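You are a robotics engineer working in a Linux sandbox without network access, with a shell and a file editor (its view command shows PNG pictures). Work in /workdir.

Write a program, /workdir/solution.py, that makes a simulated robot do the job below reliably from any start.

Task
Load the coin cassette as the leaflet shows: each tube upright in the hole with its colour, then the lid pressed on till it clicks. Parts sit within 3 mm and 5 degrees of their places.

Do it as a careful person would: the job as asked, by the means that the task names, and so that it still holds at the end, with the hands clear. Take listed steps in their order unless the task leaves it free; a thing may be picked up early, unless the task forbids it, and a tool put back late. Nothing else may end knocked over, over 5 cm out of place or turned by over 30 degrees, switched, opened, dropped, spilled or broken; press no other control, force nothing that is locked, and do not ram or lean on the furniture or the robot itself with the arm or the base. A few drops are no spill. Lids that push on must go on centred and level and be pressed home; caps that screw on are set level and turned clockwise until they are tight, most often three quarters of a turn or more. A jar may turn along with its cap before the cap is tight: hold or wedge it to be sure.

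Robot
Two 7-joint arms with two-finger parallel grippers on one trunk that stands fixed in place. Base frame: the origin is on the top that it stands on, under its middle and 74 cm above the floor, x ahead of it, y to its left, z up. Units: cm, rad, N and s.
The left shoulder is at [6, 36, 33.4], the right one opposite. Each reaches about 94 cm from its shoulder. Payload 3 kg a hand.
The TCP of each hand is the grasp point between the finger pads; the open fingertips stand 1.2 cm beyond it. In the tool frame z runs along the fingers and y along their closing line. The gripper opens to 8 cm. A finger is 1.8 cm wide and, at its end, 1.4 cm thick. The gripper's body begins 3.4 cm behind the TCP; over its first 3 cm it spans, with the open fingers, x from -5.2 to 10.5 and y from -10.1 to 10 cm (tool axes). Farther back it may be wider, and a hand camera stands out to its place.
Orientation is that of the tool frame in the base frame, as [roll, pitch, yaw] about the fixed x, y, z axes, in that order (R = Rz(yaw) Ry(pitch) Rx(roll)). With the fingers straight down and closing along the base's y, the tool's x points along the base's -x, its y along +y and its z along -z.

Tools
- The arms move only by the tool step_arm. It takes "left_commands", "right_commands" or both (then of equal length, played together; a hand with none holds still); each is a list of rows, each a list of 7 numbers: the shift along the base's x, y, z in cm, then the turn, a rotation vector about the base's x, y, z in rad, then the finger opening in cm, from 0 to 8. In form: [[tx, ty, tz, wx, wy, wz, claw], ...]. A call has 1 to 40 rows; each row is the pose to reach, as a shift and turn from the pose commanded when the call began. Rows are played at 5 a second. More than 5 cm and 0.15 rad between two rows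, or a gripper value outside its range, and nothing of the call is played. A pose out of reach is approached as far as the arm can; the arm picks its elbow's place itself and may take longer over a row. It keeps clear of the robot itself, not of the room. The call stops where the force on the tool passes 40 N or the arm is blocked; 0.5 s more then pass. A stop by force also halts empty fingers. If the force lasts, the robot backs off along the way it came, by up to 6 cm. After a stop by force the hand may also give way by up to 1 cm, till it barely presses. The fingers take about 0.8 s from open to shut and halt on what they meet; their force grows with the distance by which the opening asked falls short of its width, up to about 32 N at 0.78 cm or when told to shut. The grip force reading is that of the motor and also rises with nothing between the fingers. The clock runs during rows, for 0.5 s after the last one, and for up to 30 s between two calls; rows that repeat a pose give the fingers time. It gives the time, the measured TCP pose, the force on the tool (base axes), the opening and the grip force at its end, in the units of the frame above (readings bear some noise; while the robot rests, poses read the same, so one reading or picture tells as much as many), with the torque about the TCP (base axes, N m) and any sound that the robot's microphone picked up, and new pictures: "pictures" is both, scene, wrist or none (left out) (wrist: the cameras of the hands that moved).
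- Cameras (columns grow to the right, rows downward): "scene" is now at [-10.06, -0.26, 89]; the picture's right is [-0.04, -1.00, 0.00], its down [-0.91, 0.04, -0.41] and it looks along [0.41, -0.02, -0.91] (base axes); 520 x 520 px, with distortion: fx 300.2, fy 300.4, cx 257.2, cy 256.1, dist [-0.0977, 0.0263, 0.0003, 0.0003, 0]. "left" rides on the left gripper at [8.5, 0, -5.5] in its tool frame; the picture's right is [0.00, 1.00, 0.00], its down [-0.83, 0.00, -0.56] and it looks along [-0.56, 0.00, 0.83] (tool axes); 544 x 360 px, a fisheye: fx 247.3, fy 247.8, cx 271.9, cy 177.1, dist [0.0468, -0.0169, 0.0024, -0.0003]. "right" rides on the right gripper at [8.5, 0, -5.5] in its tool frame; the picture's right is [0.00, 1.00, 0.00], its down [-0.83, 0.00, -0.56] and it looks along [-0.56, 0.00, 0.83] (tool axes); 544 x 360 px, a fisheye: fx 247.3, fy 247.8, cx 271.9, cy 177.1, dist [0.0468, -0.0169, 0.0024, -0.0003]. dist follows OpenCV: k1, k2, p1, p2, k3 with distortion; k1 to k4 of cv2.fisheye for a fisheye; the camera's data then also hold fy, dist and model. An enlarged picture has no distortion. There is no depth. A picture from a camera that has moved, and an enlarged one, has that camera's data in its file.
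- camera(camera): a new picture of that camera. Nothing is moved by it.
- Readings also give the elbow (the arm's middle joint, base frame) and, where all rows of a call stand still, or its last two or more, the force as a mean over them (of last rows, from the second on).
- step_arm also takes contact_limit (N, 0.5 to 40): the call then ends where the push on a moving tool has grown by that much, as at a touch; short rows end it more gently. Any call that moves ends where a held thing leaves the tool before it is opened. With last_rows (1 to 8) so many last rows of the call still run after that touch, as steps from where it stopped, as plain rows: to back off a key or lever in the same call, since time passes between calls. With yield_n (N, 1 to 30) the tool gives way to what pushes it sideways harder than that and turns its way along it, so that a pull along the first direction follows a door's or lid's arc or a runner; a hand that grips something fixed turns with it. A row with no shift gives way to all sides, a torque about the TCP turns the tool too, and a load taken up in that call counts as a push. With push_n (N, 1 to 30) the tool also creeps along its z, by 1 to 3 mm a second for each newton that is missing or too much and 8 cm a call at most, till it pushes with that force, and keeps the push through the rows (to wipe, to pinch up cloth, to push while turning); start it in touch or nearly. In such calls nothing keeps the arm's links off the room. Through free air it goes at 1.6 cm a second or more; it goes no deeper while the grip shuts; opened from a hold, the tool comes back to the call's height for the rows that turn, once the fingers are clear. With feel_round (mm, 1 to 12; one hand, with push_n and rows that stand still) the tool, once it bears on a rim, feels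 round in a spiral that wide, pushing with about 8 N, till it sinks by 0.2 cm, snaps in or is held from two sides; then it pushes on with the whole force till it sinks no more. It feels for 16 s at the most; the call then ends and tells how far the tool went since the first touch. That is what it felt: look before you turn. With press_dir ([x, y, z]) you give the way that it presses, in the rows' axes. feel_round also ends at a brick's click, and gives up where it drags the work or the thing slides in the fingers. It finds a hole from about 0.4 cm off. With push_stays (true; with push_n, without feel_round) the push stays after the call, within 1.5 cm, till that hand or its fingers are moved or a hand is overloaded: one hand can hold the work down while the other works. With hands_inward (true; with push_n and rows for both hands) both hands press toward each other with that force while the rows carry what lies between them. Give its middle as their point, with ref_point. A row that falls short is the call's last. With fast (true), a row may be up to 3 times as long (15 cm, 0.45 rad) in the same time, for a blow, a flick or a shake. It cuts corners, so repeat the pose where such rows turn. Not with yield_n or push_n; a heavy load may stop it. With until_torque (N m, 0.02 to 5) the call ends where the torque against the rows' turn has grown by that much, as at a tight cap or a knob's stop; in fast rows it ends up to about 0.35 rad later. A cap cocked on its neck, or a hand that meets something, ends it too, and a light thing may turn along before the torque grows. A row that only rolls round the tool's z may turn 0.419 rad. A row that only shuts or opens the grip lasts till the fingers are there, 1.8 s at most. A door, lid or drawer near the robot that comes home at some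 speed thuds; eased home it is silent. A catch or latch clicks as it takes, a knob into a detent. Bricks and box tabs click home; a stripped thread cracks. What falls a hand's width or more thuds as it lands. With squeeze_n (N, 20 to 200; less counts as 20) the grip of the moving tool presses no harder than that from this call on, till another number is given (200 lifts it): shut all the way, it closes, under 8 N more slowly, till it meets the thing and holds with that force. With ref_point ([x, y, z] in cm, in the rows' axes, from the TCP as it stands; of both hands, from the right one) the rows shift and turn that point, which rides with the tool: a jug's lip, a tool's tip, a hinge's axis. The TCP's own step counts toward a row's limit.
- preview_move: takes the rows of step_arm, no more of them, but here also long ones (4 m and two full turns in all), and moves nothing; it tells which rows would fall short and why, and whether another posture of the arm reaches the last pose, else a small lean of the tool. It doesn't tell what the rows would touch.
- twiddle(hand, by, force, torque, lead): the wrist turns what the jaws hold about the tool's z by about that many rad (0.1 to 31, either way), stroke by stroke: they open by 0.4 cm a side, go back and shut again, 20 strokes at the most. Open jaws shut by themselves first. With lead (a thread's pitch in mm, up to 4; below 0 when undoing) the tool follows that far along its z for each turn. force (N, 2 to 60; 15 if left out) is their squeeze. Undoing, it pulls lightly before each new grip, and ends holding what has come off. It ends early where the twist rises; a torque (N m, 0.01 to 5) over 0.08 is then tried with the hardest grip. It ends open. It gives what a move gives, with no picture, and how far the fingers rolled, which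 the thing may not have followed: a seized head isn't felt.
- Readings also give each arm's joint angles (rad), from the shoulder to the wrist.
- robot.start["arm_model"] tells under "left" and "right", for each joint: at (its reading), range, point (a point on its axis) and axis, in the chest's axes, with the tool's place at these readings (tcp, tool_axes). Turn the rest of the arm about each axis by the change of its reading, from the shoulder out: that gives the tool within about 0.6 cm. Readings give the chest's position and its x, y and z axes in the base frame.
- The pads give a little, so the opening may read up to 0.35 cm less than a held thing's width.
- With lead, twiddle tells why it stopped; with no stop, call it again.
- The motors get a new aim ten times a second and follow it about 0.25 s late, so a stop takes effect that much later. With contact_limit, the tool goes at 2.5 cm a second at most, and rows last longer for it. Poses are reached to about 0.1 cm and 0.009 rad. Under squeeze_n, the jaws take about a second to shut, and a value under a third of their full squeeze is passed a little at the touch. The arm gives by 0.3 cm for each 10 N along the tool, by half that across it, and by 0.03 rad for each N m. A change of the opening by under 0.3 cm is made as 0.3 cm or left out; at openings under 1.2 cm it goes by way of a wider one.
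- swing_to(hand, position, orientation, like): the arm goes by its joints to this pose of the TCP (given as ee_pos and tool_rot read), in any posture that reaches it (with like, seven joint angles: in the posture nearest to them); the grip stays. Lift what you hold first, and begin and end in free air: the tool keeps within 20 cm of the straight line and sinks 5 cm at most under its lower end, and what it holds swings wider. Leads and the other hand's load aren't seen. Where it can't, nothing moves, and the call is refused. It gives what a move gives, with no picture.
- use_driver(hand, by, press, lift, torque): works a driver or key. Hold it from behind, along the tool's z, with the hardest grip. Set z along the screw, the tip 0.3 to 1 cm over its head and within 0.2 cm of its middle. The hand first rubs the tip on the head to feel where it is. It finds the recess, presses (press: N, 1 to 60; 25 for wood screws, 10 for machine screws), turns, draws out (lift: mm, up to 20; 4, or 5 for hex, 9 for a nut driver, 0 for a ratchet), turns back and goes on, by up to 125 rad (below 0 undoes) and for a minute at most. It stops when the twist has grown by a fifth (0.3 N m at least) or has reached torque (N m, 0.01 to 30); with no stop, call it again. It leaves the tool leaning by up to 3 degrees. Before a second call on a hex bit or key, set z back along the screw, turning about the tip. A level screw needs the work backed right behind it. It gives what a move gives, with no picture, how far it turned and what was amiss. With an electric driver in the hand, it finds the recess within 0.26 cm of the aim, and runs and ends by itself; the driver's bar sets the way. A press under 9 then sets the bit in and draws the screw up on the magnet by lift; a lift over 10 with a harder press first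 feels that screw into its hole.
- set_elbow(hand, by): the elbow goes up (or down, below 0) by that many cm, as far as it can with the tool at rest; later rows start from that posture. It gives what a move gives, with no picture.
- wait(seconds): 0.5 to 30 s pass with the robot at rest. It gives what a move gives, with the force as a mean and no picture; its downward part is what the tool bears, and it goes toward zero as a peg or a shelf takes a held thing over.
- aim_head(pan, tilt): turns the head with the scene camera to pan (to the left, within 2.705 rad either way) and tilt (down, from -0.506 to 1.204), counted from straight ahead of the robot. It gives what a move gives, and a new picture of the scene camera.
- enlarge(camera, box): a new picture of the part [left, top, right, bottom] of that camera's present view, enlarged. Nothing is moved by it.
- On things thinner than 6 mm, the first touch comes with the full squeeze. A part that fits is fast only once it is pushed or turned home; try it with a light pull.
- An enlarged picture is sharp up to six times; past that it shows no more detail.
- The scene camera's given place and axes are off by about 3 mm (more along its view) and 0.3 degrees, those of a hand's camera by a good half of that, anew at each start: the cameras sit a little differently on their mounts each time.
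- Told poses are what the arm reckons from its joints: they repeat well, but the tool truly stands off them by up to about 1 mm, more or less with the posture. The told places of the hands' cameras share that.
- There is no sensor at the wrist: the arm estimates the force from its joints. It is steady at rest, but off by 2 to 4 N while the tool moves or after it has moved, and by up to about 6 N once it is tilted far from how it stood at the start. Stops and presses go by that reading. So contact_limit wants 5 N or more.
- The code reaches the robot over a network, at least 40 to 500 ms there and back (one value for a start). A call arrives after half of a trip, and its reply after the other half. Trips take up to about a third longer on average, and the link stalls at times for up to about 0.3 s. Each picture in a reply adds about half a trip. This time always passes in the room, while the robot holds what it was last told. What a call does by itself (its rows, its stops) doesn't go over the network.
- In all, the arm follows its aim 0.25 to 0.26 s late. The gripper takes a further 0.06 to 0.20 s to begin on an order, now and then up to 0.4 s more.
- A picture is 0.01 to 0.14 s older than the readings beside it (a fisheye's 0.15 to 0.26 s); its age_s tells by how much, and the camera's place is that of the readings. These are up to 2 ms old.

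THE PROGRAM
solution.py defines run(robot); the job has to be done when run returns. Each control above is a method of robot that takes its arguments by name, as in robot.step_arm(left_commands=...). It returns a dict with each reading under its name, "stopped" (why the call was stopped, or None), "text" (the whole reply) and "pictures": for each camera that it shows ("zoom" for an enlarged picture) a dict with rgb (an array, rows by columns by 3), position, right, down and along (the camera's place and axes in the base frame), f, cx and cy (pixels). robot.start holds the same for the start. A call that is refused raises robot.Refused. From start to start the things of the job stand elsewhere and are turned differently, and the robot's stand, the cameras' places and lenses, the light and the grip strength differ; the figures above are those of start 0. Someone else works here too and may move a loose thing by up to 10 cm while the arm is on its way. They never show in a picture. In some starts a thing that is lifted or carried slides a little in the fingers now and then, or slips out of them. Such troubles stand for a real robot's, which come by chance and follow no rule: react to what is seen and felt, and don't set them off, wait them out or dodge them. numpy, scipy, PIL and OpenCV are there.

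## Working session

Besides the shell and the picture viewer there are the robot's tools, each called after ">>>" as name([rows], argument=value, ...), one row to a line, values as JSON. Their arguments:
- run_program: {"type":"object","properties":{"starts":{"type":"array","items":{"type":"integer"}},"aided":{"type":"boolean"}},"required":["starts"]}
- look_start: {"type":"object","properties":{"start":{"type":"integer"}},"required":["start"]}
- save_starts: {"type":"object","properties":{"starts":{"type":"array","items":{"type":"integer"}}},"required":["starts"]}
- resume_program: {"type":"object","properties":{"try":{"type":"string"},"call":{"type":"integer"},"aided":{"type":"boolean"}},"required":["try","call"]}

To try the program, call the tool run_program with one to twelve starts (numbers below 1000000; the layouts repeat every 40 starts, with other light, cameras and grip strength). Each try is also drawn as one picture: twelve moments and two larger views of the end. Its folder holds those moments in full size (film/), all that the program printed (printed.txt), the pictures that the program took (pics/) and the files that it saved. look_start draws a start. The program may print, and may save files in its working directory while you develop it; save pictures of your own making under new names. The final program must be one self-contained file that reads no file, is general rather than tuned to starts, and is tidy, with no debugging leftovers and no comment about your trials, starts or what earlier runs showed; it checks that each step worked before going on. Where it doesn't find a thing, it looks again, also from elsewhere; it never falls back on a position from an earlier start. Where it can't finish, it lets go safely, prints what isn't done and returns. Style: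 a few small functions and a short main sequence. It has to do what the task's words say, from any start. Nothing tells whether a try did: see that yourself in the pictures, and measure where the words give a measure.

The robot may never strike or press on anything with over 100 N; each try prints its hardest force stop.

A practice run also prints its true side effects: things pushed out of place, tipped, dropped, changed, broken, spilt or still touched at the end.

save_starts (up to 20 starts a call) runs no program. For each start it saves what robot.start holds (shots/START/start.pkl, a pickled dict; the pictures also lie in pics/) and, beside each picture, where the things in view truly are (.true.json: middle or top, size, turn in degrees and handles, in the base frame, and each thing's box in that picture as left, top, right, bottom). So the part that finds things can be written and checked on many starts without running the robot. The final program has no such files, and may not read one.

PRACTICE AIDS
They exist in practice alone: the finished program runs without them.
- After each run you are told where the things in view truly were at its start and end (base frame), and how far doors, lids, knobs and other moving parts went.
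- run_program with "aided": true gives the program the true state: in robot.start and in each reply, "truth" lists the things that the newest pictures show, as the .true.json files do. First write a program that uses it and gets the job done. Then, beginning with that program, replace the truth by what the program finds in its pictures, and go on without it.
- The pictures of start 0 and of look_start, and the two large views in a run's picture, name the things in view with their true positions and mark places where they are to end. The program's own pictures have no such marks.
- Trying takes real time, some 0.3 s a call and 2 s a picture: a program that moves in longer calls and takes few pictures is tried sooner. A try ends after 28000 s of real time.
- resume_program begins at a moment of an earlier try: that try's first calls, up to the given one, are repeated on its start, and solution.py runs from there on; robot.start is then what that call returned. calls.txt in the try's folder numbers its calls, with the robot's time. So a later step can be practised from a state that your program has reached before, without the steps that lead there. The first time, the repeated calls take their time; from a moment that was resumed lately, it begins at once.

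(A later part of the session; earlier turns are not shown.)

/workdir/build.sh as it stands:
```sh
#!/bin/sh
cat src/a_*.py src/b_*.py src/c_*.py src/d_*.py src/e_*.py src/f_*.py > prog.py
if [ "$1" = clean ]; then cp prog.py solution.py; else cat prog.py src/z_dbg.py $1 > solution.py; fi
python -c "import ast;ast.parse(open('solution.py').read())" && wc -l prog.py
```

```bash
cd /workdir && sed -E 's/ +/ /g; s/\. / /g; s/^\[[0-9]+ [0-9]+s\]//' runs/018_start5/log.txt | cut -c1-190
```

```text
 [[-2.86 -1.73 -2.86 0.1 -2.86 -0.58 -3.65]
 [ 2.86 1.73 2.86 3.04 2.86 3.12 2.08]] [[-2.86 -1.73 -2.86 0.1 -2.86 -0.58 -3.65]
 [ 2.86 1.73 2.86 3.04 2.86 3.12 2.08]]
 start l [49.9 25.4 31.9 0 0 3.1] q [ 0.15 -0.27 0.08 2.4 0.02 1.01 0.22] d [-0.1 -0 0.1 -0 0 0 -0 ] elbow [ 5 36 66.]
 rest l [30 66 42 0 0.2 1.6] q [ 0.21 -0.84 -0.85 2.28 -0.46 1.56 -1.97] d [ 1.2 -0.4 -0.9 -0 -0.5 0.1 0.6] elbow [-12 46 59.]
 swung l [30 66 42 0 0.2 1.6] q [-0.88 -0.47 -0.05 2.3 0.07 1.44 -2.51] d [ 0.1 -0 -0 -0 -0 -0 0 ] elbow [ 1 31 65.]
 start r [ 46.8 -12.7 33.4 -0 0 3.1] q [ 1.16 -0.28 -0.61 2.32 -0.18 1.07 0.66] d [ 0.6 -0.1 -0.6 -0 -0.2 0 0.1] elbow [ 9 -40 66.]
 rest r [ 30 -66 42 0 0.2 4.7] q [ 0.77 -1.45 -0.9 2.19 -0.88 2.02 -1.51] d [ 1.7 -1 -0.9 -0.1 -1 0.6 1 ] elbow [-12 -62 42.]
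 swung r [ 30 -66 42 0 0.2 4.7] q [-0.88 -0.47 -0.05 2.3 0.07 1.44 -2.51] d [ 0.1 0 -0.1 -0 -0 -0 0 ] elbow [ 1 -31 65.]
 at l [45 15.6 20 0 0 1 ] q [-0.49 -0.19 0.99 2.57 0.26 0.69 -1.79] d [-1 -0.1 1 -0 0.3 0 -0.2] elbow [ 8 29 65.]
 at l [22 8 20 0 0 1.1] q [ 0.2 -0.74 0.99 2.88 0.8 0.91 -1.54] d [-0.8 -0.3 1 -0.1 0.8 0.2 -0.6] elbow [-13 33 60.]
 at l [ 27.5 -25.6 18 0 0 1.2] q [ 0.66 0.59 0.65 1.79 -0.44 0.92 -0.45] d [-0.6 0.1 0.7 -0 -0.4 0.1 0.3] elbow [21 18 56.]
 at l [ 21.2 -23.3 16 0 0 1.2] q [ 0.68 0.52 0.68 1.97 -0.44 0.81 -0.35] d [-0.6 0.1 0.7 -0 -0.4 0.1 0.3] elbow [19 19 58.]
 at l [ 21.2 -23.3 23 0 0 1.2] q [ 0.63 0.4 0.75 1.94 -0.34 0.93 -0.41] d [-0.7 0.1 0.7 -0 -0.3 0 0.2] elbow [17 21 60.]
 rest l [30 66 42 0 0.2 1.6] q [ 0.07 -0.72 -0.78 2.28 -0.35 1.51 -2.08] d [ 1 -0.2 -0.8 -0 -0.4 0.1 0.4] elbow [-10 43 61.]
 elbow up l [30 66 42 0 0.2 1.6] q [-0.4 -0.53 -0.45 2.3 -0.12 1.44 -2.33] d [ 0.5 -0.1 -0.4 -0 -0.2 0 0.2] elbow [-4 36 64.]
 at l [45 15.6 20 0 0 1.8] q [-0.06 -0.12 0.55 2.57 0.1 0.68 -0.9 ] d [-0.5 -0 0.6 -0 0.1 0 -0.1] elbow [ 9 32 66.]
 at l [35 0 20 0 0 3.1] q [-0.08 -0.08 0.98 2.5 0.1 0.68 0.78] d [-1 -0 1 -0 0.1 0 -0.1] elbow [ 9 29 65.]
 rest l [30 66 42 0 0.2 1.6] q [ 0.04 -0.71 -0.76 2.29 -0.34 1.5 -2.1 ] d [ 1 -0.2 -0.8 -0 -0.4 0.1 0.4] elbow [-10 42 61.]
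 elbow up l [30 66 42 0 0.2 1.6] q [-0.55 -0.5 -0.32 2.3 -0.05 1.43 -2.39] d [ 0.4 -0 -0.3 0 -0.1 -0 0.1] elbow [-3 34 65.]
 at r [ 40 -15 20 0 0 4.7] q [-0.52 -0.47 1.14 2.67 0.63 0.78 -1.46] d [-1.1 -0.3 1.1 -0 0.6 0.1 -0.5] elbow [ 0 -24 63.]
 at r [30 10 20 0 0 3.1] q [-0.64 -0.85 1.64 2.24 0.99 1.11 0.47] d [-1.7 -1 1.6 -0.1 1 0.4 -0.7] elbow [ -8 -15 54.]
 rest r [ 30 -66 42 0 0.2 4.7] q [-0.32 -0.56 -0.51 2.3 -0.15 1.44 -2.29] d [ 0.6 -0.1 -0.5 0 -0.2 0 0.2] elbow [ -5 -36 64.]
 elbow up r [ 30 -66 42 0 0.2 4.7] q [-0.5 -0.52 -0.36 2.3 -0.07 1.44 -2.37] d [ 0.4 -0 -0.4 0 -0.2 -0 0.2] elbow [ -3 -34 65.]
 at r [30 10 23 0 0 5.5] q [-0.2 0.19 1.3 2.29 -0.25 0.82 -1.09] d [-1.3 0.1 1.3 -0 -0.3 0 0.2] elbow [ 15 -30 64.]
 at r [18 -8 23 0 0 4.] q [ 0.3 -0.98 0.96 2.89 0.85 1.14 -0.33] d [-0.9 -0.3 1 -0.1 0.9 0.3 -0.6] elbow [-19 -36 55.]
 RETRY the right hand did not get where it was sent
 FAIL r [ 20.9 -21.6 27.6 -0 0 4.2] q [-0.15 -1.73 0.82 3.04 0.87 1.78 -1.09] d [-0.9 -0.4 0.8 -0.1 0.9 0.5 -0.8] elbow [-25 -25 34.]
 elbow up r [ 20.9 -21.6 27.6 -0 0 4.2] q [-0.15 -1.72 0.82 3.03 0.87 1.78 -1.09] d [-0.9 -0.4 0.8 -0.1 0.9 0.5 -0.8] elbow [-25 -25 34.]
 at r [ 45 -39 20.1 0.1 -1.3 5.2] q [-0.44 -0.07 0.82 2.78 -1.55 1.23 -0.41] d [-0.8 -0 0.8 0 0 -0 0 ] elbow [ 12 -32 65.]
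 RETRY the right hand did not get where it was sent
 FAIL r [ 45 -38.8 20.2 0.1 -1.3 4.7] q [-0.41 0.13 0.82 2.58 -1.24 1.51 -0.39] d [-0.8 0 0.8 -0 -0 0.1 0 ] elbow [ 17 -34 64.]
 elbow up r [ 45 -38.8 20.2 0.1 -1.3 4.7] q [-0.41 0.13 0.82 2.58 -1.24 1.52 -0.39] d [-0.8 0 0.8 -0 -0 0.1 0 ] elbow [ 17 -34 64.]
```

```bash
cd /workdir && ./build.sh && wc -l src/*.py prog.py && cat src/a_shapes.py src/b_see.py
```

```text
994 prog.py
   240 src/a_shapes.py
   135 src/b_see.py
   151 src/c_arm.py
    96 src/d_scene.py
   194 src/e_plan.py
   178 src/f_steps.py
    11 src/x_collect.py
    25 src/x_drift.py
    25 src/x_post.py
    25 src/x_prev.py
    54 src/z_dbg.py
   994 prog.py
  2128 total
"""Load the coin cassette: each tube into the hole of its colour, then the lid.

Lengths are in cm. A pose is (x, y, z, roll, pitch, yaw) in the base frame.
A hand's pose has its x toward the hand camera and its z toward the wrist.
"""
from collections import Counter, namedtuple
from copy import copy
from functools import partial
from itertools import islice, product

import cv2
import numpy as np
from scipy.spatial.transform import Rotation

# ---------------------------------------------------------------- geometry


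def pose_at(x=0., y=0., z=0., roll=0., pitch=0., yaw=0.):
    """One pose, or an array of poses where the arguments are arrays."""
    return np.stack(np.broadcast_arrays(x, y, z, roll, pitch, yaw), -1).astype(float)


def grid(*axes):
    """All combinations of the given values, one in each row."""
    return np.array(list(product(*map(np.atleast_1d, axes))), float)


def axes_of(pose):
    return Rotation.from_euler('xyz', pose[..., 3:]).as_matrix()


def to_base(pose, points):
    return points @ axes_of(pose).swapaxes(-1, -2) + pose[..., None, :3]


def to_local(pose, points):
    return (points - pose[:3]) @ axes_of(pose)


def unit(v):
    return v / (np.linalg.norm(v, axis=-1, keepdims=True) + 1e-9)


def wrapped(angle, period=2 * np.pi):
    return (angle + period / 2) % period - period / 2


def grip_of(hands, things):
    """How things sit in hands: their place in the hand's axes and the difference in angles."""
    offset = (things - hands)[..., None, :3] @ axes_of(hands)
    return np.concatenate([offset[..., 0, :], (things - hands)[..., 3:]], -1)


def thing_in(hands, grip):
    return np.concatenate([to_base(hands, grip[None, :3])[..., 0, :], hands[..., 3:] + grip[3:]], -1)


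def hand_for(things, grips):
    hands = things - grips
    hands[..., 4] = wrapped(hands[..., 4])
    hands[..., :3] = things[..., :3] - (axes_of(hands) @ grips[..., :3, None])[..., 0]
    return hands


def box(x, y, z):
    """A box as its low and its high corner. One number stands for plus and minus."""
    return np.array([(-r, r) if np.isscalar(r) else r for r in (x, y, z)], float).T


def path(*corners, step=.5):
    """Points along straight lines, each with the direction of its line."""
    parts = []
    for a, b in zip(np.array(corners, float), np.array(corners[1:], float)):
        n = int(np.linalg.norm(b - a) / step) + 1
        along = (np.arange(n)[:, None] + .5) / n
        parts.append(np.c_[a + along * (b - a), np.tile(unit(b - a), (n, 1))])
    return np.vstack(parts)


def rectangle(x, y, z, step=.5):
    (x0, y0, _), (x1, y1, _) = box(x, y, 0)
    return path((x0, y0, z), (x1, y0, z), (x1, y1, z), (x0, y1, z), (x0, y0, z), step=step)


def circle(x, y, z, radius, n=20):
    c, s = np.cos(np.arange(n) * 2 * np.pi / n), np.sin(np.arange(n) * 2 * np.pi / n)
    return np.c_[x + radius * c, y + radius * s, np.full(n, z), -s, c, np.zeros(n)]


# ---------------------------------------------------------------- the things

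# Tube radii, in the order of the leaflet and of the holes. A tube's z points to its coin.
TUBES = dict(purple=1.468, yellow=1.342, green=1.392, orange=1.292, blue=1.168, red=1.242)
HALF = 5.25                                     # half the length of a tube
HOLES = {name: (k - 2.5) * 3.8 for k, name in enumerate(TUBES)}
ROW, PIN = .4, 12.3                             # y of the holes and x of the pins in the frame
PLATE, BLOCK, POST, PIN_TOP = .85, 4.2, 11.9, 12.85
SEATS = {name: np.array([x, ROW, 1.2 + HALF]) for name, x in HOLES.items()}
HOLES_IN = {'frame': np.array(list(SEATS.values())), **dict.fromkeys(('stand 1', 'stand 2'), grid((-4.8, 0, 4.8), 0, .7 + HALF))}
SEATS['lid'] = np.array([0, ROW, POST + .8])
LEAN = .5                                       # of the leaflet, per cm of height

ROUND = (*TUBES, 'tape', 'base', 'shoulder')
SOLIDS = {name: [box(r, r, HALF)] for name, r in TUBES.items()}
SOLIDS.update(
    table=[box(300, 300, (-50, 0))],
    wall=[box((0, 50), 300, 300)],
    pole=[box(3.5, 3.5, (0, 5)), box((-4, 6.4), 2, (9, 13)), box((-12, 1.5), 1.5, (0, 100))],
    base=[box(7.5, 7.5, (0, 42))],
    shoulder=[box(11, 11, (21, 45))],
    hand=[box((-5.2, 1.3), 10.1, (3.4, 9)), box(1, (1.5, 3.8), (-1.2, 3.4)), box(1, (-3.8, -1.5), (-1.2, 3.4))],
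    tape=[box(6, 6, (0, 2.5))],
    lid=[box(13.4, 2.1, .8)],
    stand=[box(8, 3.6, (0, .7)), box(7.2, 2.5, (0, 2.7))],
    leaflet=[box((LEAN * z, 19.3), 21, (0, z + 2.5)) for z in np.arange(0, 26, 2)],
    frame=[box(13.9, 4.35, (0, PLATE)), box(13.15, (-1.5, 2.3), (0, BLOCK)),
           box((11.42, 13.15), (-1.5, 2.3), (0, POST)), box((-13.15, -11.42), (-1.5, 2.3), (0, POST))])

# Hue in degrees, saturation and brightness, each from and to, with the mat as white balance.
COLOURS = dict(
    purple=(250, 320, .16, 1, .1, 9), yellow=(42, 66, .6, 1, .3, 9), green=(85, 160, .42, 1, .15, 9),
    orange=(19, 38, .72, 1, .3, 9), blue=(195, 245, .22, 1, .15, 9), red=(-20, 17, .55, 1, .2, 9),
    wood=(15, 42, .33, 1, .3, 9), mat=(70, 150, .14, .38, .1, 9), dark=(-30, 330, 0, .4, 0, .55),
    grey=(-30, 330, 0, .13, 0, 9), pale=(-30, 330, 0, .18, .75, 9))


def on_leaflet(y, z):
    return grid(0, y, z) @ [[1, 0, 0], [0, 1, 0], [LEAN, 0, 1]]


def tube_look(name, r):
    """A tube as seen from its y side. Its window and its label hide some of the colour."""
    def bands(angles, zs, radius):
        return np.array([[(radius * np.sin(a), radius * np.cos(a), z) for a in angles] for z in zs])

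    return [(name, .7, bands((-1, -.5, 0, .5, 1), np.linspace(-5, 3.5, 8), .85 * r)),
            (name, .3, bands((-1, -.5, 0, .5, 1), np.linspace(-5, 5, 8), .85 * r).reshape(-1, 3)),
            ('mat', -.5, grid((-.7 * r, .7 * r), 0, np.linspace(-5, 5, 9))),
            ('mat', -.4, np.r_[circle(0, 0, -5, .7 * r, 6), circle(0, 0, 5, .7 * r, 6)][:, :3]),
            (name, -1, grid((-r - 2, -r - .5, r + .5, r + 2), 0, np.linspace(-7, 7, 7))),
            (name, -.3, grid((-.5, .5), (-r, r), (-6.5, 6.5)))]


# How things look: groups of points, each with a colour that speaks for or against.
# Where a group comes in bands, the best point of each band counts.
LOOKS = {name: tube_look(name, r) for name, r in TUBES.items()}
LOOKS.update(
    lid=[('grey', .7, rectangle(12.9, 1.6, .8, 2.5)[:, :3]),
         ('mat', -.3, rectangle(12.9, 1.6, .8, 2.5)[:, :3]),
         ('mat', .3, rectangle(14, 2.7, 0, 2.5)[:, :3]),
         ('grey', -.7, rectangle(15, 3.7, 0, 2.5)[:, :3])],
    stand=[('wood', 1, rectangle(7.3, 2.9, 1, 2)[:, :3]),
           ('wood', -1, rectangle(8.8, 4.4, 1, 2)[:, :3])],
    tape=[('blue', 1, circle(0, 0, 2.4, 4.8)[:, :3]),
          ('blue', -1, circle(0, 0, 2.4, 2)[:, :3]),
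          ('blue', -.5, circle(0, 0, 1.2, 7)[:, :3])],
    leaflet=[('pale', 1, on_leaflet(np.linspace(-20, 20, 11), (1, 25.5))),
             ('pale', .5, on_leaflet((-20, 20), np.linspace(1, 25, 7))),
             ('pale', -1, on_leaflet(np.linspace(-20, 20, 11), (-1.5, 28))),
             ('pale', -.5, on_leaflet((-22.5, 22.5), np.linspace(1, 25, 7)))],
    frame=[('dark', .4, np.r_[grid(np.linspace(-PIN, PIN, 9), (-1, 1.8), BLOCK),
                              grid((-PIN, PIN), (-1, 1.8), (7, 9, 11.5))]),
           ('pale', .5, grid(np.linspace(-13, 13, 9), (-3.8, 2.9, 3.8), PLATE)),
           ('mat', -.3, rectangle(13.4, 3.8, PLATE, 3)[:, :3]),
           ('mat', .3, rectangle(14.5, 5, 0, 3)[:, :3])]
    + [(name, .1, grid((x - .8, x + .8), -2.35, PLATE)) for name, x in HOLES.items()])

# The edges by which the frame and the lid are measured.
EDGES = dict(
    lid=np.vstack([rectangle(13.4, 2.1, .8)] + [circle(x, 0, .8, .44, 12) for x in (-PIN, PIN)]
                  + [rectangle((x - .16, x + .16), 1.38, .8, .3) for x in HOLES.values()]),
    frame=np.vstack(
        [rectangle(13.9, 4.35, PLATE, .7), rectangle(11.42, (-1.52, 2.32), BLOCK, .7)]
        + [rectangle((x - 1.5, x + 1.5), (-3, -1.7), PLATE) for x in HOLES.values()]
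        + [circle(x, ROW, BLOCK - .15, TUBES[name] + .05) for name, x in HOLES.items()]
        + [rectangle(sorted((11.42 * side, 13.15 * side)), (-1.5, 2.3), POST, .4) for side in (-1, 1)]
        + [path((x, y, BLOCK), (x, y, POST), step=.8) for x, y in grid((-13.15, -11.42, 11.42, 13.15), (-1.5, 2.3))]))


def edges(name, eye):
    """Points on a thing's edges with their directions, for an eye given in its own axes."""
    if name not in TUBES:
        return EDGES[name]
    r = TUBES[name]
    angles = np.arctan2(eye[1], eye[0]) + np.array([-1, 1]) * np.arccos(min(1, r / np.hypot(*eye[:2])))
    sides = [path((x, y, .2 - HALF), (x, y, HALF - .2), step=.3) for x, y in r * np.c_[np.cos(angles), np.sin(angles)]]
    return np.vstack(sides + [circle(0, 0, z, r - .02, 40) for z in (.05 - HALF, HALF - .05)])


def hull(name):
    """Points all round a tube or the lid."""
    if name in TUBES:
        return np.vstack([circle(0, 0, z, TUBES[name], 6)[:, :3] for z in np.linspace(-HALF, HALF, 6)])
    return np.vstack([rectangle(13.4, 2.1, z, 1.5)[:, :3] for z in (-.8, .8)])


def width_of(name):
    return 2 * TUBES.get(name, 2.1)


def is_standing(name, pose):
    return name in TUBES and abs(pose[4]) < .1


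def flipped(pose):
    return pose + pose_at(pitch=wrapped(pose[4] + np.pi) - pose[4])


def hand_points(opening):
    """Points all round the fingers, the body, the camera and the wrist of a hand."""
    pads = np.array([-1, 1])[:, None] * (opening / 2 + np.array([0, 1.4, 2.7]))
    return np.vstack(
        [grid((-.9, .9), pads[:, :2].ravel(), (-1.2, .4)), grid((-1, 1), pads[:, 2], 2),
         grid(np.linspace(-3.2, 3.2, 5), np.linspace(-10.1, 10.1, 13), 3.4),
         grid(np.r_[-5.2, 5:11.5:1.8], np.linspace(-2.6, 2.6, 4), 3.8), grid((-5.2, 11.5), (-2.6, 0, 2.6), (6.4, 9.5)),
         rectangle(3.2, 10.1, 6.4, 2)[:, :3], rectangle(3.2, 10.1, 9.3, 3)[:, :3]]
        + [circle(0, 0, z, 6.5, 14)[:, :3] for z in np.arange(11, 30, 3)])


def gap(things, points, pad=0.):
    """Distance from each point to the nearest of the things, which are widened by pad."""
    flat, nearest = points.reshape(-1, 3), np.full(points.shape[:-1], 20.).ravel()
    for name, pose in things.items():
        solids = np.array(SOLIDS[name.split()[0]]) + np.array([[-pad, -pad, 0], [pad, pad, 0]])
        local = to_local(pose, flat)
        if name.split()[0] in ROUND:
            local = np.c_[np.hypot(local[:, 0], local[:, 1]), np.zeros(len(local)), local[:, 2]]
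        near = np.flatnonzero(((local > solids[:, 0].min(0) - 9) & (local < solids[:, 1].max(0) + 9)).all(1))
        for low, high in solids:
            out = np.maximum(low - local[near], local[near] - high)
            nearest[near] = np.minimum(nearest[near], np.linalg.norm(out.clip(0), axis=1) + out.max(1).clip(max=0))
    return nearest.reshape(points.shape[:-1])


def without(things, *names):
    return {name: pose for name, pose in things.items() if name not in names}


def seat_of(name, frame):
    return np.r_[to_base(frame, SEATS[name][None])[0], frame[3:]]


# ---------------------------------------------------------------- seeing

TABLE = grid(np.arange(-4, 76, 1.25), np.arange(-65, 66, 1.25))


class View:
    """A picture with its camera and a map for each colour."""

    def __init__(self, picture):
        self.picture = picture
        self.eye = np.array(picture['position'], float)
        self.axes = np.array([picture[k] for k in ('right', 'down', 'along')], float)
        rgb = cv2.GaussianBlur(picture['rgb'].astype(np.float32), (0, 0), .7) + 1
        hue, saturation, value = cv2.split(cv2.cvtColor(rgb, cv2.COLOR_RGB2HSV))
        mat = (abs(hue - 108) < 35) & (abs(saturation - .24) < .12) & (value > 30)
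        rgb *= (.8, 1, .77) / np.median(rgb[mat], 0) if mat.mean() > .02 else 1 / np.median(rgb)
        self.tint = np.log(rgb) - np.log(rgb).mean(2, keepdims=True)
        hsv = cv2.cvtColor(rgb, cv2.COLOR_RGB2HSV)
        hsv[..., 0] = (hsv[..., 0] + 30) % 360 - 30
        self.maps = {name: cv2.GaussianBlur(
            np.float32(cv2.inRange(hsv, np.float32(c[::2]), np.float32(c[1::2])) > 0), (0, 0), 1)
            for name, c in COLOURS.items()}

    def within(self, pose):
        """The same view, in the axes of this pose."""
        view = copy(self)
        view.eye, view.axes = to_local(pose, self.eye), self.axes @ axes_of(pose)
        return view

    def pixels(self, points):
        p = self.picture
        x, y, z = np.moveaxis(np.float32((points - self.eye) @ self.axes.T), -1, 0)
        k1, k2 = np.float32(p['dist'][:2]) if p.get('model') in ('fisheye', 'radial') else (0, 0)
        off = np.hypot(x, y) + 1e-6
        r = np.arctan2(off, z) if p.get('model') == 'fisheye' else off / np.maximum(z, 1)
        scale = r * (1 + r * r * (k1 + k2 * r * r)) / off
        return np.stack([p['f'] * scale * x + p['cx'], p.get('fy', p['f']) * scale * y + p['cy']], -1)

    def sample(self, image, points):
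        """The image's values at an array of rows of points."""
        return cv2.remap(image, np.float32(self.pixels(points)), None, cv2.INTER_LINEAR)

    def colour(self, name, points):
        return self.sample(self.maps[name], points)


def likeness(views, name, poses):
    """How much the pictures look like the thing at each pose: up to about 1 for each view."""
    score, axes = np.zeros(len(poses)), axes_of(poses)
    for view in views:
        if name in TUBES:
            side = unit(np.cross(view.eye - poses[:, :3], axes[..., 2]))
            axes = np.stack([side, np.cross(axes[..., 2], side), axes[..., 2]], -1)
        for colour, weight, points in LOOKS[name]:
            found = view.colour(colour, points.reshape(-1, 3) @ axes.swapaxes(1, 2) + poses[:, None, :3])
            score += weight * found.reshape(len(poses), len(points), -1).max(2).mean(1)
    return score


def climb(score, guess, spread, rounds=10):
    """Cross-entropy search for the best pose near the guess. Gives it and its score."""
    rng, pose, steps = np.random.default_rng(0), guess, np.diag(spread)
    for _ in range(rounds):
        trials = pose + rng.normal(size=(250, len(steps))) @ steps
        strain = (((trials - guess) / (spread + 1e-9)) ** 2).sum(1)
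        best = trials[np.argsort(score(trials) - .005 * strain)[-25:]]
        pose, steps = best.mean(0), (best - pose) / 5
    return pose, score(pose[None])[0]


def search(views, name, taken, height=0., pitch=0., turns=24, play=0.):
    """The best free pose for a thing at this height and pitch, give or take its play, and its score."""
    def score(poses):
        return likeness(views, name, poses) - 5 * (gap(taken, to_base(poses, core)).min(1) < .7)

    core = grid(0, 0, (-4.2, 0, 4.2) if name in TUBES else 0)
    colour, _, points = LOOKS[name][0]
    cells = np.c_[TABLE, np.full(len(TABLE), height + points[..., 2].mean())]
    hits = sum(view.colour(colour, cells[None])[0] for view in views)
    seeds = TABLE[hits >= min(.3, np.sort(hits)[-4])][:5000] if turns > 1 else TABLE
    poses = pose_at(*seeds.T[..., None], height, 0, pitch, np.arange(turns) * 2 * np.pi / turns).reshape(-1, 6)
    first = np.concatenate([score(part) for part in np.array_split(poses, len(poses) // 4000 + 1)])
    spread = pose_at(.7, .7, yaw=.08 * (turns > 1)) + play
    return best_of(climb(score, poses[k], spread, 8) for k in np.argsort(first)[-4:])


def best_of(found):
    return max(found, key=lambda pose_score: pose_score[1])


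def fit_edges(view, name, pose, spread, blur, others):
    """The nearby pose at which the thing's edges lie on the picture's, and the share that do."""
    lines = edges(name, to_local(pose, view.eye))
    points = to_base(pose, lines[:, :3])
    pixels = view.pixels(points)
    sight = points[:, None] + (view.eye - points)[:, None] * np.linspace(.015, .8, 60)[:, None]
    image = cv2.GaussianBlur(np.sqrt(np.float32(view.picture['rgb'])), (0, 0), blur)
    shown = (gap({**others, name: pose}, sight).min(1) > -.08) & (abs(pixels / image.shape[1::-1] - .5) < .48).all(1)
    if shown.sum() < 30:
        return pose, 0
    along = unit(view.pixels(to_base(pose, lines[:, :3] + .05 * lines[:, 3:])) - pixels)[shown]
    slopes = [cv2.Sobel(image, -1, *order) for order in ((1, 0), (0, 1))]
    steepest = cv2.dilate(np.sqrt((slopes[0] ** 2 + slopes[1] ** 2).sum(2)), np.ones((int(6 * blur),) * 2))
    slopes = [slope / (cv2.GaussianBlur(steepest, (0, 0), blur)[..., None] + .6 / blur) for slope in slopes]

    def score(poses):
        right, down = (view.sample(slope, to_base(poses, lines[shown, :3])) for slope in slopes)
        return np.linalg.norm(right * along[:, 1:] - down * along[:, :1], axis=2).mean(1)

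    return climb(score, pose, spread, 16)


def measure(view, name, guesses, doubt, slack, others):
    """A thing's pose in a close picture: by colour within doubt, then by edges, also within slack."""
    rough, score = climb(partial(likeness, [view], name), guesses[0], doubt)
    fits = []
    for pose in (rough, *guesses):
        for spread, blur in ((doubt / 2, 4), (doubt / 4 + slack, 2), (doubt / 8 + slack / 2, 1.3)):
            pose, quality = fit_edges(view, name, pose, spread, blur, others)
        fits.append((pose, quality))
    pose, quality = best_of(fits)
    if score < .3 or quality < .35:
        raise Retry(f'{name}: not where it was expected')
    return pose


def enlarged(robot, camera, lens, points):
    """A view, enlarged to hold these points of the lens's view."""
    size = np.array(lens.picture['rgb'].shape[1::-1])
    pixels = lens.pixels(points).clip(0, size)
    half = np.clip(np.ptp(pixels, axis=0).max() / 2 + 12, 45, size.min() / 2)
    middle = np.clip((pixels.min(0) + pixels.max(0)) / 2, half, size - half)
    return View(robot.enlarge(camera=camera, box=np.r_[middle - half, middle + half].tolist())['pictures']['zoom'])
```

```bash
cd /workdir && cat src/c_arm.py src/d_scene.py
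```

```text
# ---------------------------------------------------------------- an arm

STRETCHED = .8                                  # the elbow's angle, under which it is not to go


class Retry(Exception):
    """A step did not work, so the table has to be looked at anew."""


def between(corners, length, turn):
    """Poses from one corner to the next, at most this far apart, without the first corner."""
    parts = []
    for a, b in zip(corners, corners[1:]):
        n = int(max(np.linalg.norm((b - a)[:3]) / length, np.linalg.norm((b - a)[3:]) / turn)) + 1
        parts.append(np.linspace(a, b, n + 1)[1:])
    return np.vstack(parts)


class Arm:
    """One arm: its readings, the pose it was told (aim) and a model of its joints."""

    def __init__(self, robot, side):
        self.robot, self.side = robot, side
        self.sign = 1 if side == 'left' else -1
        self.model = {key: np.array(value) for key, value in robot.start['arm_model'][side].items()}
        self.chest = np.array(robot.start['chest position'])
        self.shoulder = self.chest + self.model['point'][0]
        self.rest = self.unwound(pose_at(30, 66 * self.sign, 42, 0, .15, np.pi / 2 * self.sign))
        self.opening, self.grip, self.clicked = 8., None, False
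        self.aim = np.full(6, np.pi)
        self.read(robot.start)
        self.pose = self.aim = self.unwound(self.pose)
        self.lens = View(robot.start['pictures'][side]).within(self.pose)

    def read(self, reply):
        self.pose = np.r_[reply[self.side + '_ee_pos'], reply[self.side + '_tool_rot']]
        self.pose[3] = wrapped(self.pose[3] - np.pi)
        self.pose[5] = self.aim[5] + wrapped(self.pose[5] - self.aim[5])
        self.width = reply[self.side + '_width']
        self.angles = np.array(reply[self.side + '_joint angles'])
        self.clicked |= any(word in str(reply.get('heard')) for word in ('snap', 'click'))
        return reply

    def bearing(self, poses):
        return np.arctan2(poses[..., 1] - self.shoulder[1], poses[..., 0] - self.shoulder[0])

    def unwound(self, poses):
        """The same poses, with the yaw counted from the middle of the last joint's range."""
        middle = self.bearing(poses) + np.pi + self.sign * self.model['range'][6].mean()
        return poses + pose_at(yaw=middle + wrapped(poses[..., 5] - middle) - poses[..., 5])

    def forward(self, angles):
        """TCP, hand axes, and a point and the axis of each joint, for rows of joint angles."""
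        turn, shift, points, axes = np.eye(3)[None], np.tile(self.chest, (len(angles), 1)), [], []
        for point, axis, change in zip(self.model['point'], self.model['axis'], (angles - self.model['at']).T):
            points.append(shift + turn @ point)
            axes.append(np.broadcast_to(turn @ axis, shift.shape))
            turn = turn @ Rotation.from_rotvec(np.outer(change, axis)).as_matrix()
            shift = points[-1] - turn @ point
        hand = turn @ (self.model['tool_axes'].T * (1, -1, -1))
        return shift + turn @ self.model['tcp'], hand, np.stack(points, 1), np.stack(axes, 1)

    def solve(self, poses):
        """Joint angles with the elbow up, their least distance from a limit, and points in the forearm."""
        angles = np.tile([0, 0, 0, 2., 0, 1.2, 0], (len(poses), 1))
        angles[:, 0] = -self.sign * self.bearing(poses)
        angles[:, 6] = self.sign * (poses[:, 5] - self.bearing(poses) - np.pi)
        wanted, free = axes_of(poses), [0, 1, 3, 4, 5, 6]
        for _ in range(14):
            tcp, hand, points, axes = self.forward(angles)
            miss = np.c_[(poses[:, :3] - tcp) / 30, Rotation.from_matrix(wanted @ hand.swapaxes(1, 2)).as_rotvec()]
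            effect = np.concatenate([np.cross(axes, tcp[:, None] - points) / 30, axes], 2)[:, free]
            step = np.linalg.solve(effect @ effect.swapaxes(1, 2) + .003 * np.eye(6), effect @ miss[..., None])[..., 0]
            angles[:, free] += step / np.maximum(1, 2 * abs(step).max(1, keepdims=True))
        low, high = self.model['range'].T
        room = np.minimum(np.minimum(angles - low, high - angles).min(1), angles[:, 3] - STRETCHED)
        elbow, wrist, fork = points[:, 3], points[:, 4], 5 * axes[:, 5]
        forearm = np.stack([(elbow + wrist) / 2, (elbow + 3 * wrist) / 4, wrist + fork, wrist - fork], 1)
        return angles, np.where(abs(miss).max(1) < .01, room, -1), forearm

    def rows(self, poses):
        turns = Rotation.from_matrix(axes_of(poses) @ axes_of(self.aim).T).as_rotvec()
        for last, turn in zip(turns, turns[1:]):
            if np.linalg.norm(turn - last) > np.pi:
                turn -= 2 * np.pi * unit(turn)
        rows = np.c_[poses[:, :3] - self.aim[:3], turns, np.full(len(poses), self.opening)]
        return {self.side + '_commands': rows.tolist()}

    def can_follow(self, corners):
        """Whether the robot itself expects to reach these poses in turn."""
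        try:
            return 'every row is in reach' in self.robot.preview_move(
                **self.rows(between([self.aim, *corners], 100, .8)))['text']
        except self.robot.Refused:
            return False

    def play(self, poses, **options):
        """Go through the poses and tell whether the hand got to the last."""
        for part in np.array_split(poses, (len(poses) - 1) // 32 + 1):
            stopped = self.read(self.robot.step_arm(**self.rows(part), **options))['stopped']
            off = abs(self.pose - part[-1])
            on_aim = not stopped and off[:3].max() < .25 and off[3:].max() < .025
            self.aim = part[-1] if on_aim else self.pose
            if stopped or off[:3].max() > 1 or off[3:].max() > .08:
                return False
        return True

    def move(self, *corners):
        """Go from corner to corner through free air, easing in and out."""
        for corner in corners:
            steps = between([self.aim, corner], 4, .085)
            if abs(corner - self.aim).max() < 1e-3:
                continue
            share = np.r_[.25, .5 + np.arange(len(steps)) + .25, len(steps), len(steps)].clip(0, len(steps)) / len(steps)
            if not self.play(self.aim + np.outer(share, corner - self.aim)):
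                raise Retry(f'the {self.side} hand did not get where it was sent')

    def feel_to(self, pose, limit=8, step=.5):
        """Go to the pose slowly and tell whether nothing was in the way."""
        return self.play(between([self.aim, pose], step, .03), contact_limit=limit)

    def feel_round(self, force):
        """Push down, feeling round for the way in."""
        self.play(np.tile(self.aim, (3, 1)), push_n=force, feel_round=3, press_dir=[0, 0, -1])
        self.aim = self.pose

    def set_fingers(self, opening):
        self.opening = opening
        self.play(np.tile(self.aim, (3, 1)))

    def holds(self, name):
        return self.opening == 0 and abs(self.width - width_of(name)) < .4

    def swing_to_rest(self):
        """Bring the hand to its rest and the joints to their usual posture there."""
        usual = self.solve(self.rest[None])[0][0]
        if abs(self.angles - usual).max() > .25 or abs(self.aim - self.rest).max() > .3:
            try:
                reply = self.robot.swing_to(hand=self.side, position=self.rest[:3].tolist(), like=usual.tolist(),
                                            orientation=wrapped(self.rest[3:] + (np.pi, 0, 0)).tolist())
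            except self.robot.Refused:
                return
            self.aim = self.rest
            if self.read(reply)['stopped']:
                self.aim = self.pose

    def look_at(self, points):
        """An enlarged view of these points through the hand camera."""
        return enlarged(self.robot, self.side, self.lens, to_local(self.pose, points))


# ---------------------------------------------------------------- the table

UP = pose_at(z=1)
ROBOT = {'pole': pose_at(), 'base 1': pose_at(6, 36), 'base 2': pose_at(6, -36)}
FIXTURES = ('frame', 36, 1), ('leaflet', 24, .8), ('tape', 1, .6), ('stand 1', 24, .8), ('stand 2', 24, .8)


def coin_vote(view, name, pose):
    """Above 0 where a tube's label, which is next to its coin, shows at its z end."""
    r, eye = TUBES[name], to_local(pose, view.eye)
    angles = np.arctan2(eye[1], eye[0]) + np.linspace(-1.25, 1.25, 14)
    bands = [[(r * np.cos(a), r * np.sin(a), z) for a in angles] for z in (-4.6, -4.35, -4.1, -2, 0, 2, 4.1, 4.35, 4.6)]
    tints = view.sample(view.tint, to_base(pose, np.array(bands)))
    own = np.median(tints[3:6], (0, 1))
    coloured = (tints @ own / (own @ own + .01)).clip(0, 1).mean(1)
    return coloured[:3].mean() - coloured[6:].mean()


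class Scene:
    """The poses of the things that a set of views shows. Those named as loaded were felt to go home."""

    def __init__(self, views, loaded):
        self.views, self.loaded, self.things, self.seated = views, loaded, {}, []
        for name, turns, least in FIXTURES:
            self.keep(name, *search(views, name.split()[0], self.things, turns=turns), least)
        self.fixtures = dict(self.things)
        for name in SEATS:
            self.keep(name, *self.find(name), .8 if name == 'lid' else .5)
        mat = TABLE[self.bare(TABLE[None])[0]]
        self.things.update(ROBOT, table=pose_at(), wall=pose_at(np.percentile(mat[:, 0], 99) + 3))

    def keep(self, name, pose, score, least):
        if score > least:
            self.things[name] = pose

    def having(self, name, pose):
        """The scene as it will be with one thing moved."""
        scene = copy(self)
        scene.things = {**self.things, name: pose}
        return scene

    def bare(self, points):
        """Whether some view shows the bare mat at each of these rows of points."""
        return np.max([view.colour('mat', points[..., :2] @ np.eye(2, 3)) for view in self.views], 0) > .6

    def find_at_rest(self, name):
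        """The best pose of a thing on the mat or in a hole, and its score."""
        if name == 'lid':
            return search(self.views, name, self.fixtures, .8, 0, 36)
        holes = [hole for thing in HOLES_IN if thing in self.fixtures
                 for hole in to_base(self.fixtures[thing], HOLES_IN[thing])]
        return best_of([search(self.views, name, self.fixtures, HALF, 0, 1),
                        search(self.views, name, self.fixtures, TUBES[name], np.pi / 2)]
                       + [climb(partial(likeness, self.views, name), pose_at(*hole), pose_at(.2, .2), 6) for hole in holes])

    def find_askew(self, name):
        """The best pose of a thing that leans or lies on another, and its score less a handicap."""
        rests = grid((3, 6, 9, 13), (0, .4) if name == 'lid' else (.3, .9, 1.5))
        pose, score = best_of(search(self.views, name, self.fixtures, *rest, play=pose_at(z=1, pitch=.15)) for rest in rests)
        return pose, score - .4

    def is_seated(self, name, elsewhere):
        """Whether the pictures show a thing in its seat, partly hidden there, rather than elsewhere."""
        seen = likeness(self.views, name, seat_of(name, self.fixtures['frame'])[None])[0]
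        if name == 'lid':
            return name in self.loaded and seen > 1
        return 'lid' in self.loaded or seen + 1 + .7 * (name in self.loaded) > max(elsewhere, .5)

    def find(self, name):
        """The pose of a tube or the lid, and its score."""
        pose, score = self.find_at_rest(name)
        if 'frame' in self.fixtures and self.is_seated(name, score):
            self.seated.append(name)
            return seat_of(name, self.fixtures['frame']), np.inf
        if score < 1.6:
            pose, score = best_of([(pose, score), self.find_askew(name)])
        if name in TUBES and abs(pose[4]) > 1 and sum(coin_vote(view, name, pose) for view in self.views) < 0:
            pose = flipped(pose)
        return pose, score


def survey(robot, arms, head, loaded):
    """Look over the table from the head and the resting hands, and from more places if something is missing."""
    views = [enlarged(robot, 'scene', head, grid((-2, 62), (-10 * arm.sign, 54 * arm.sign), 0)) for arm in arms]
    views += [arm.look_at(grid((2, 58), (40 * arm.sign, -5 * arm.sign), 0)) for arm in arms]
    scene = Scene(views, loaded)
    if all(name in scene.things for name in ('frame', 'leaflet', 'stand 2', *SEATS)):
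        return scene
    for arm in arms:
        for lookout in (pose_at(4, -38 * arm.sign), pose_at(10, -20 * arm.sign, pitch=.5)):
            arm.move(arm.rest + lookout)
            views.append(View(robot.camera(camera=arm.side)['pictures'][arm.side]))
        arm.move(arm.rest)
    return Scene(views, loaded)
```

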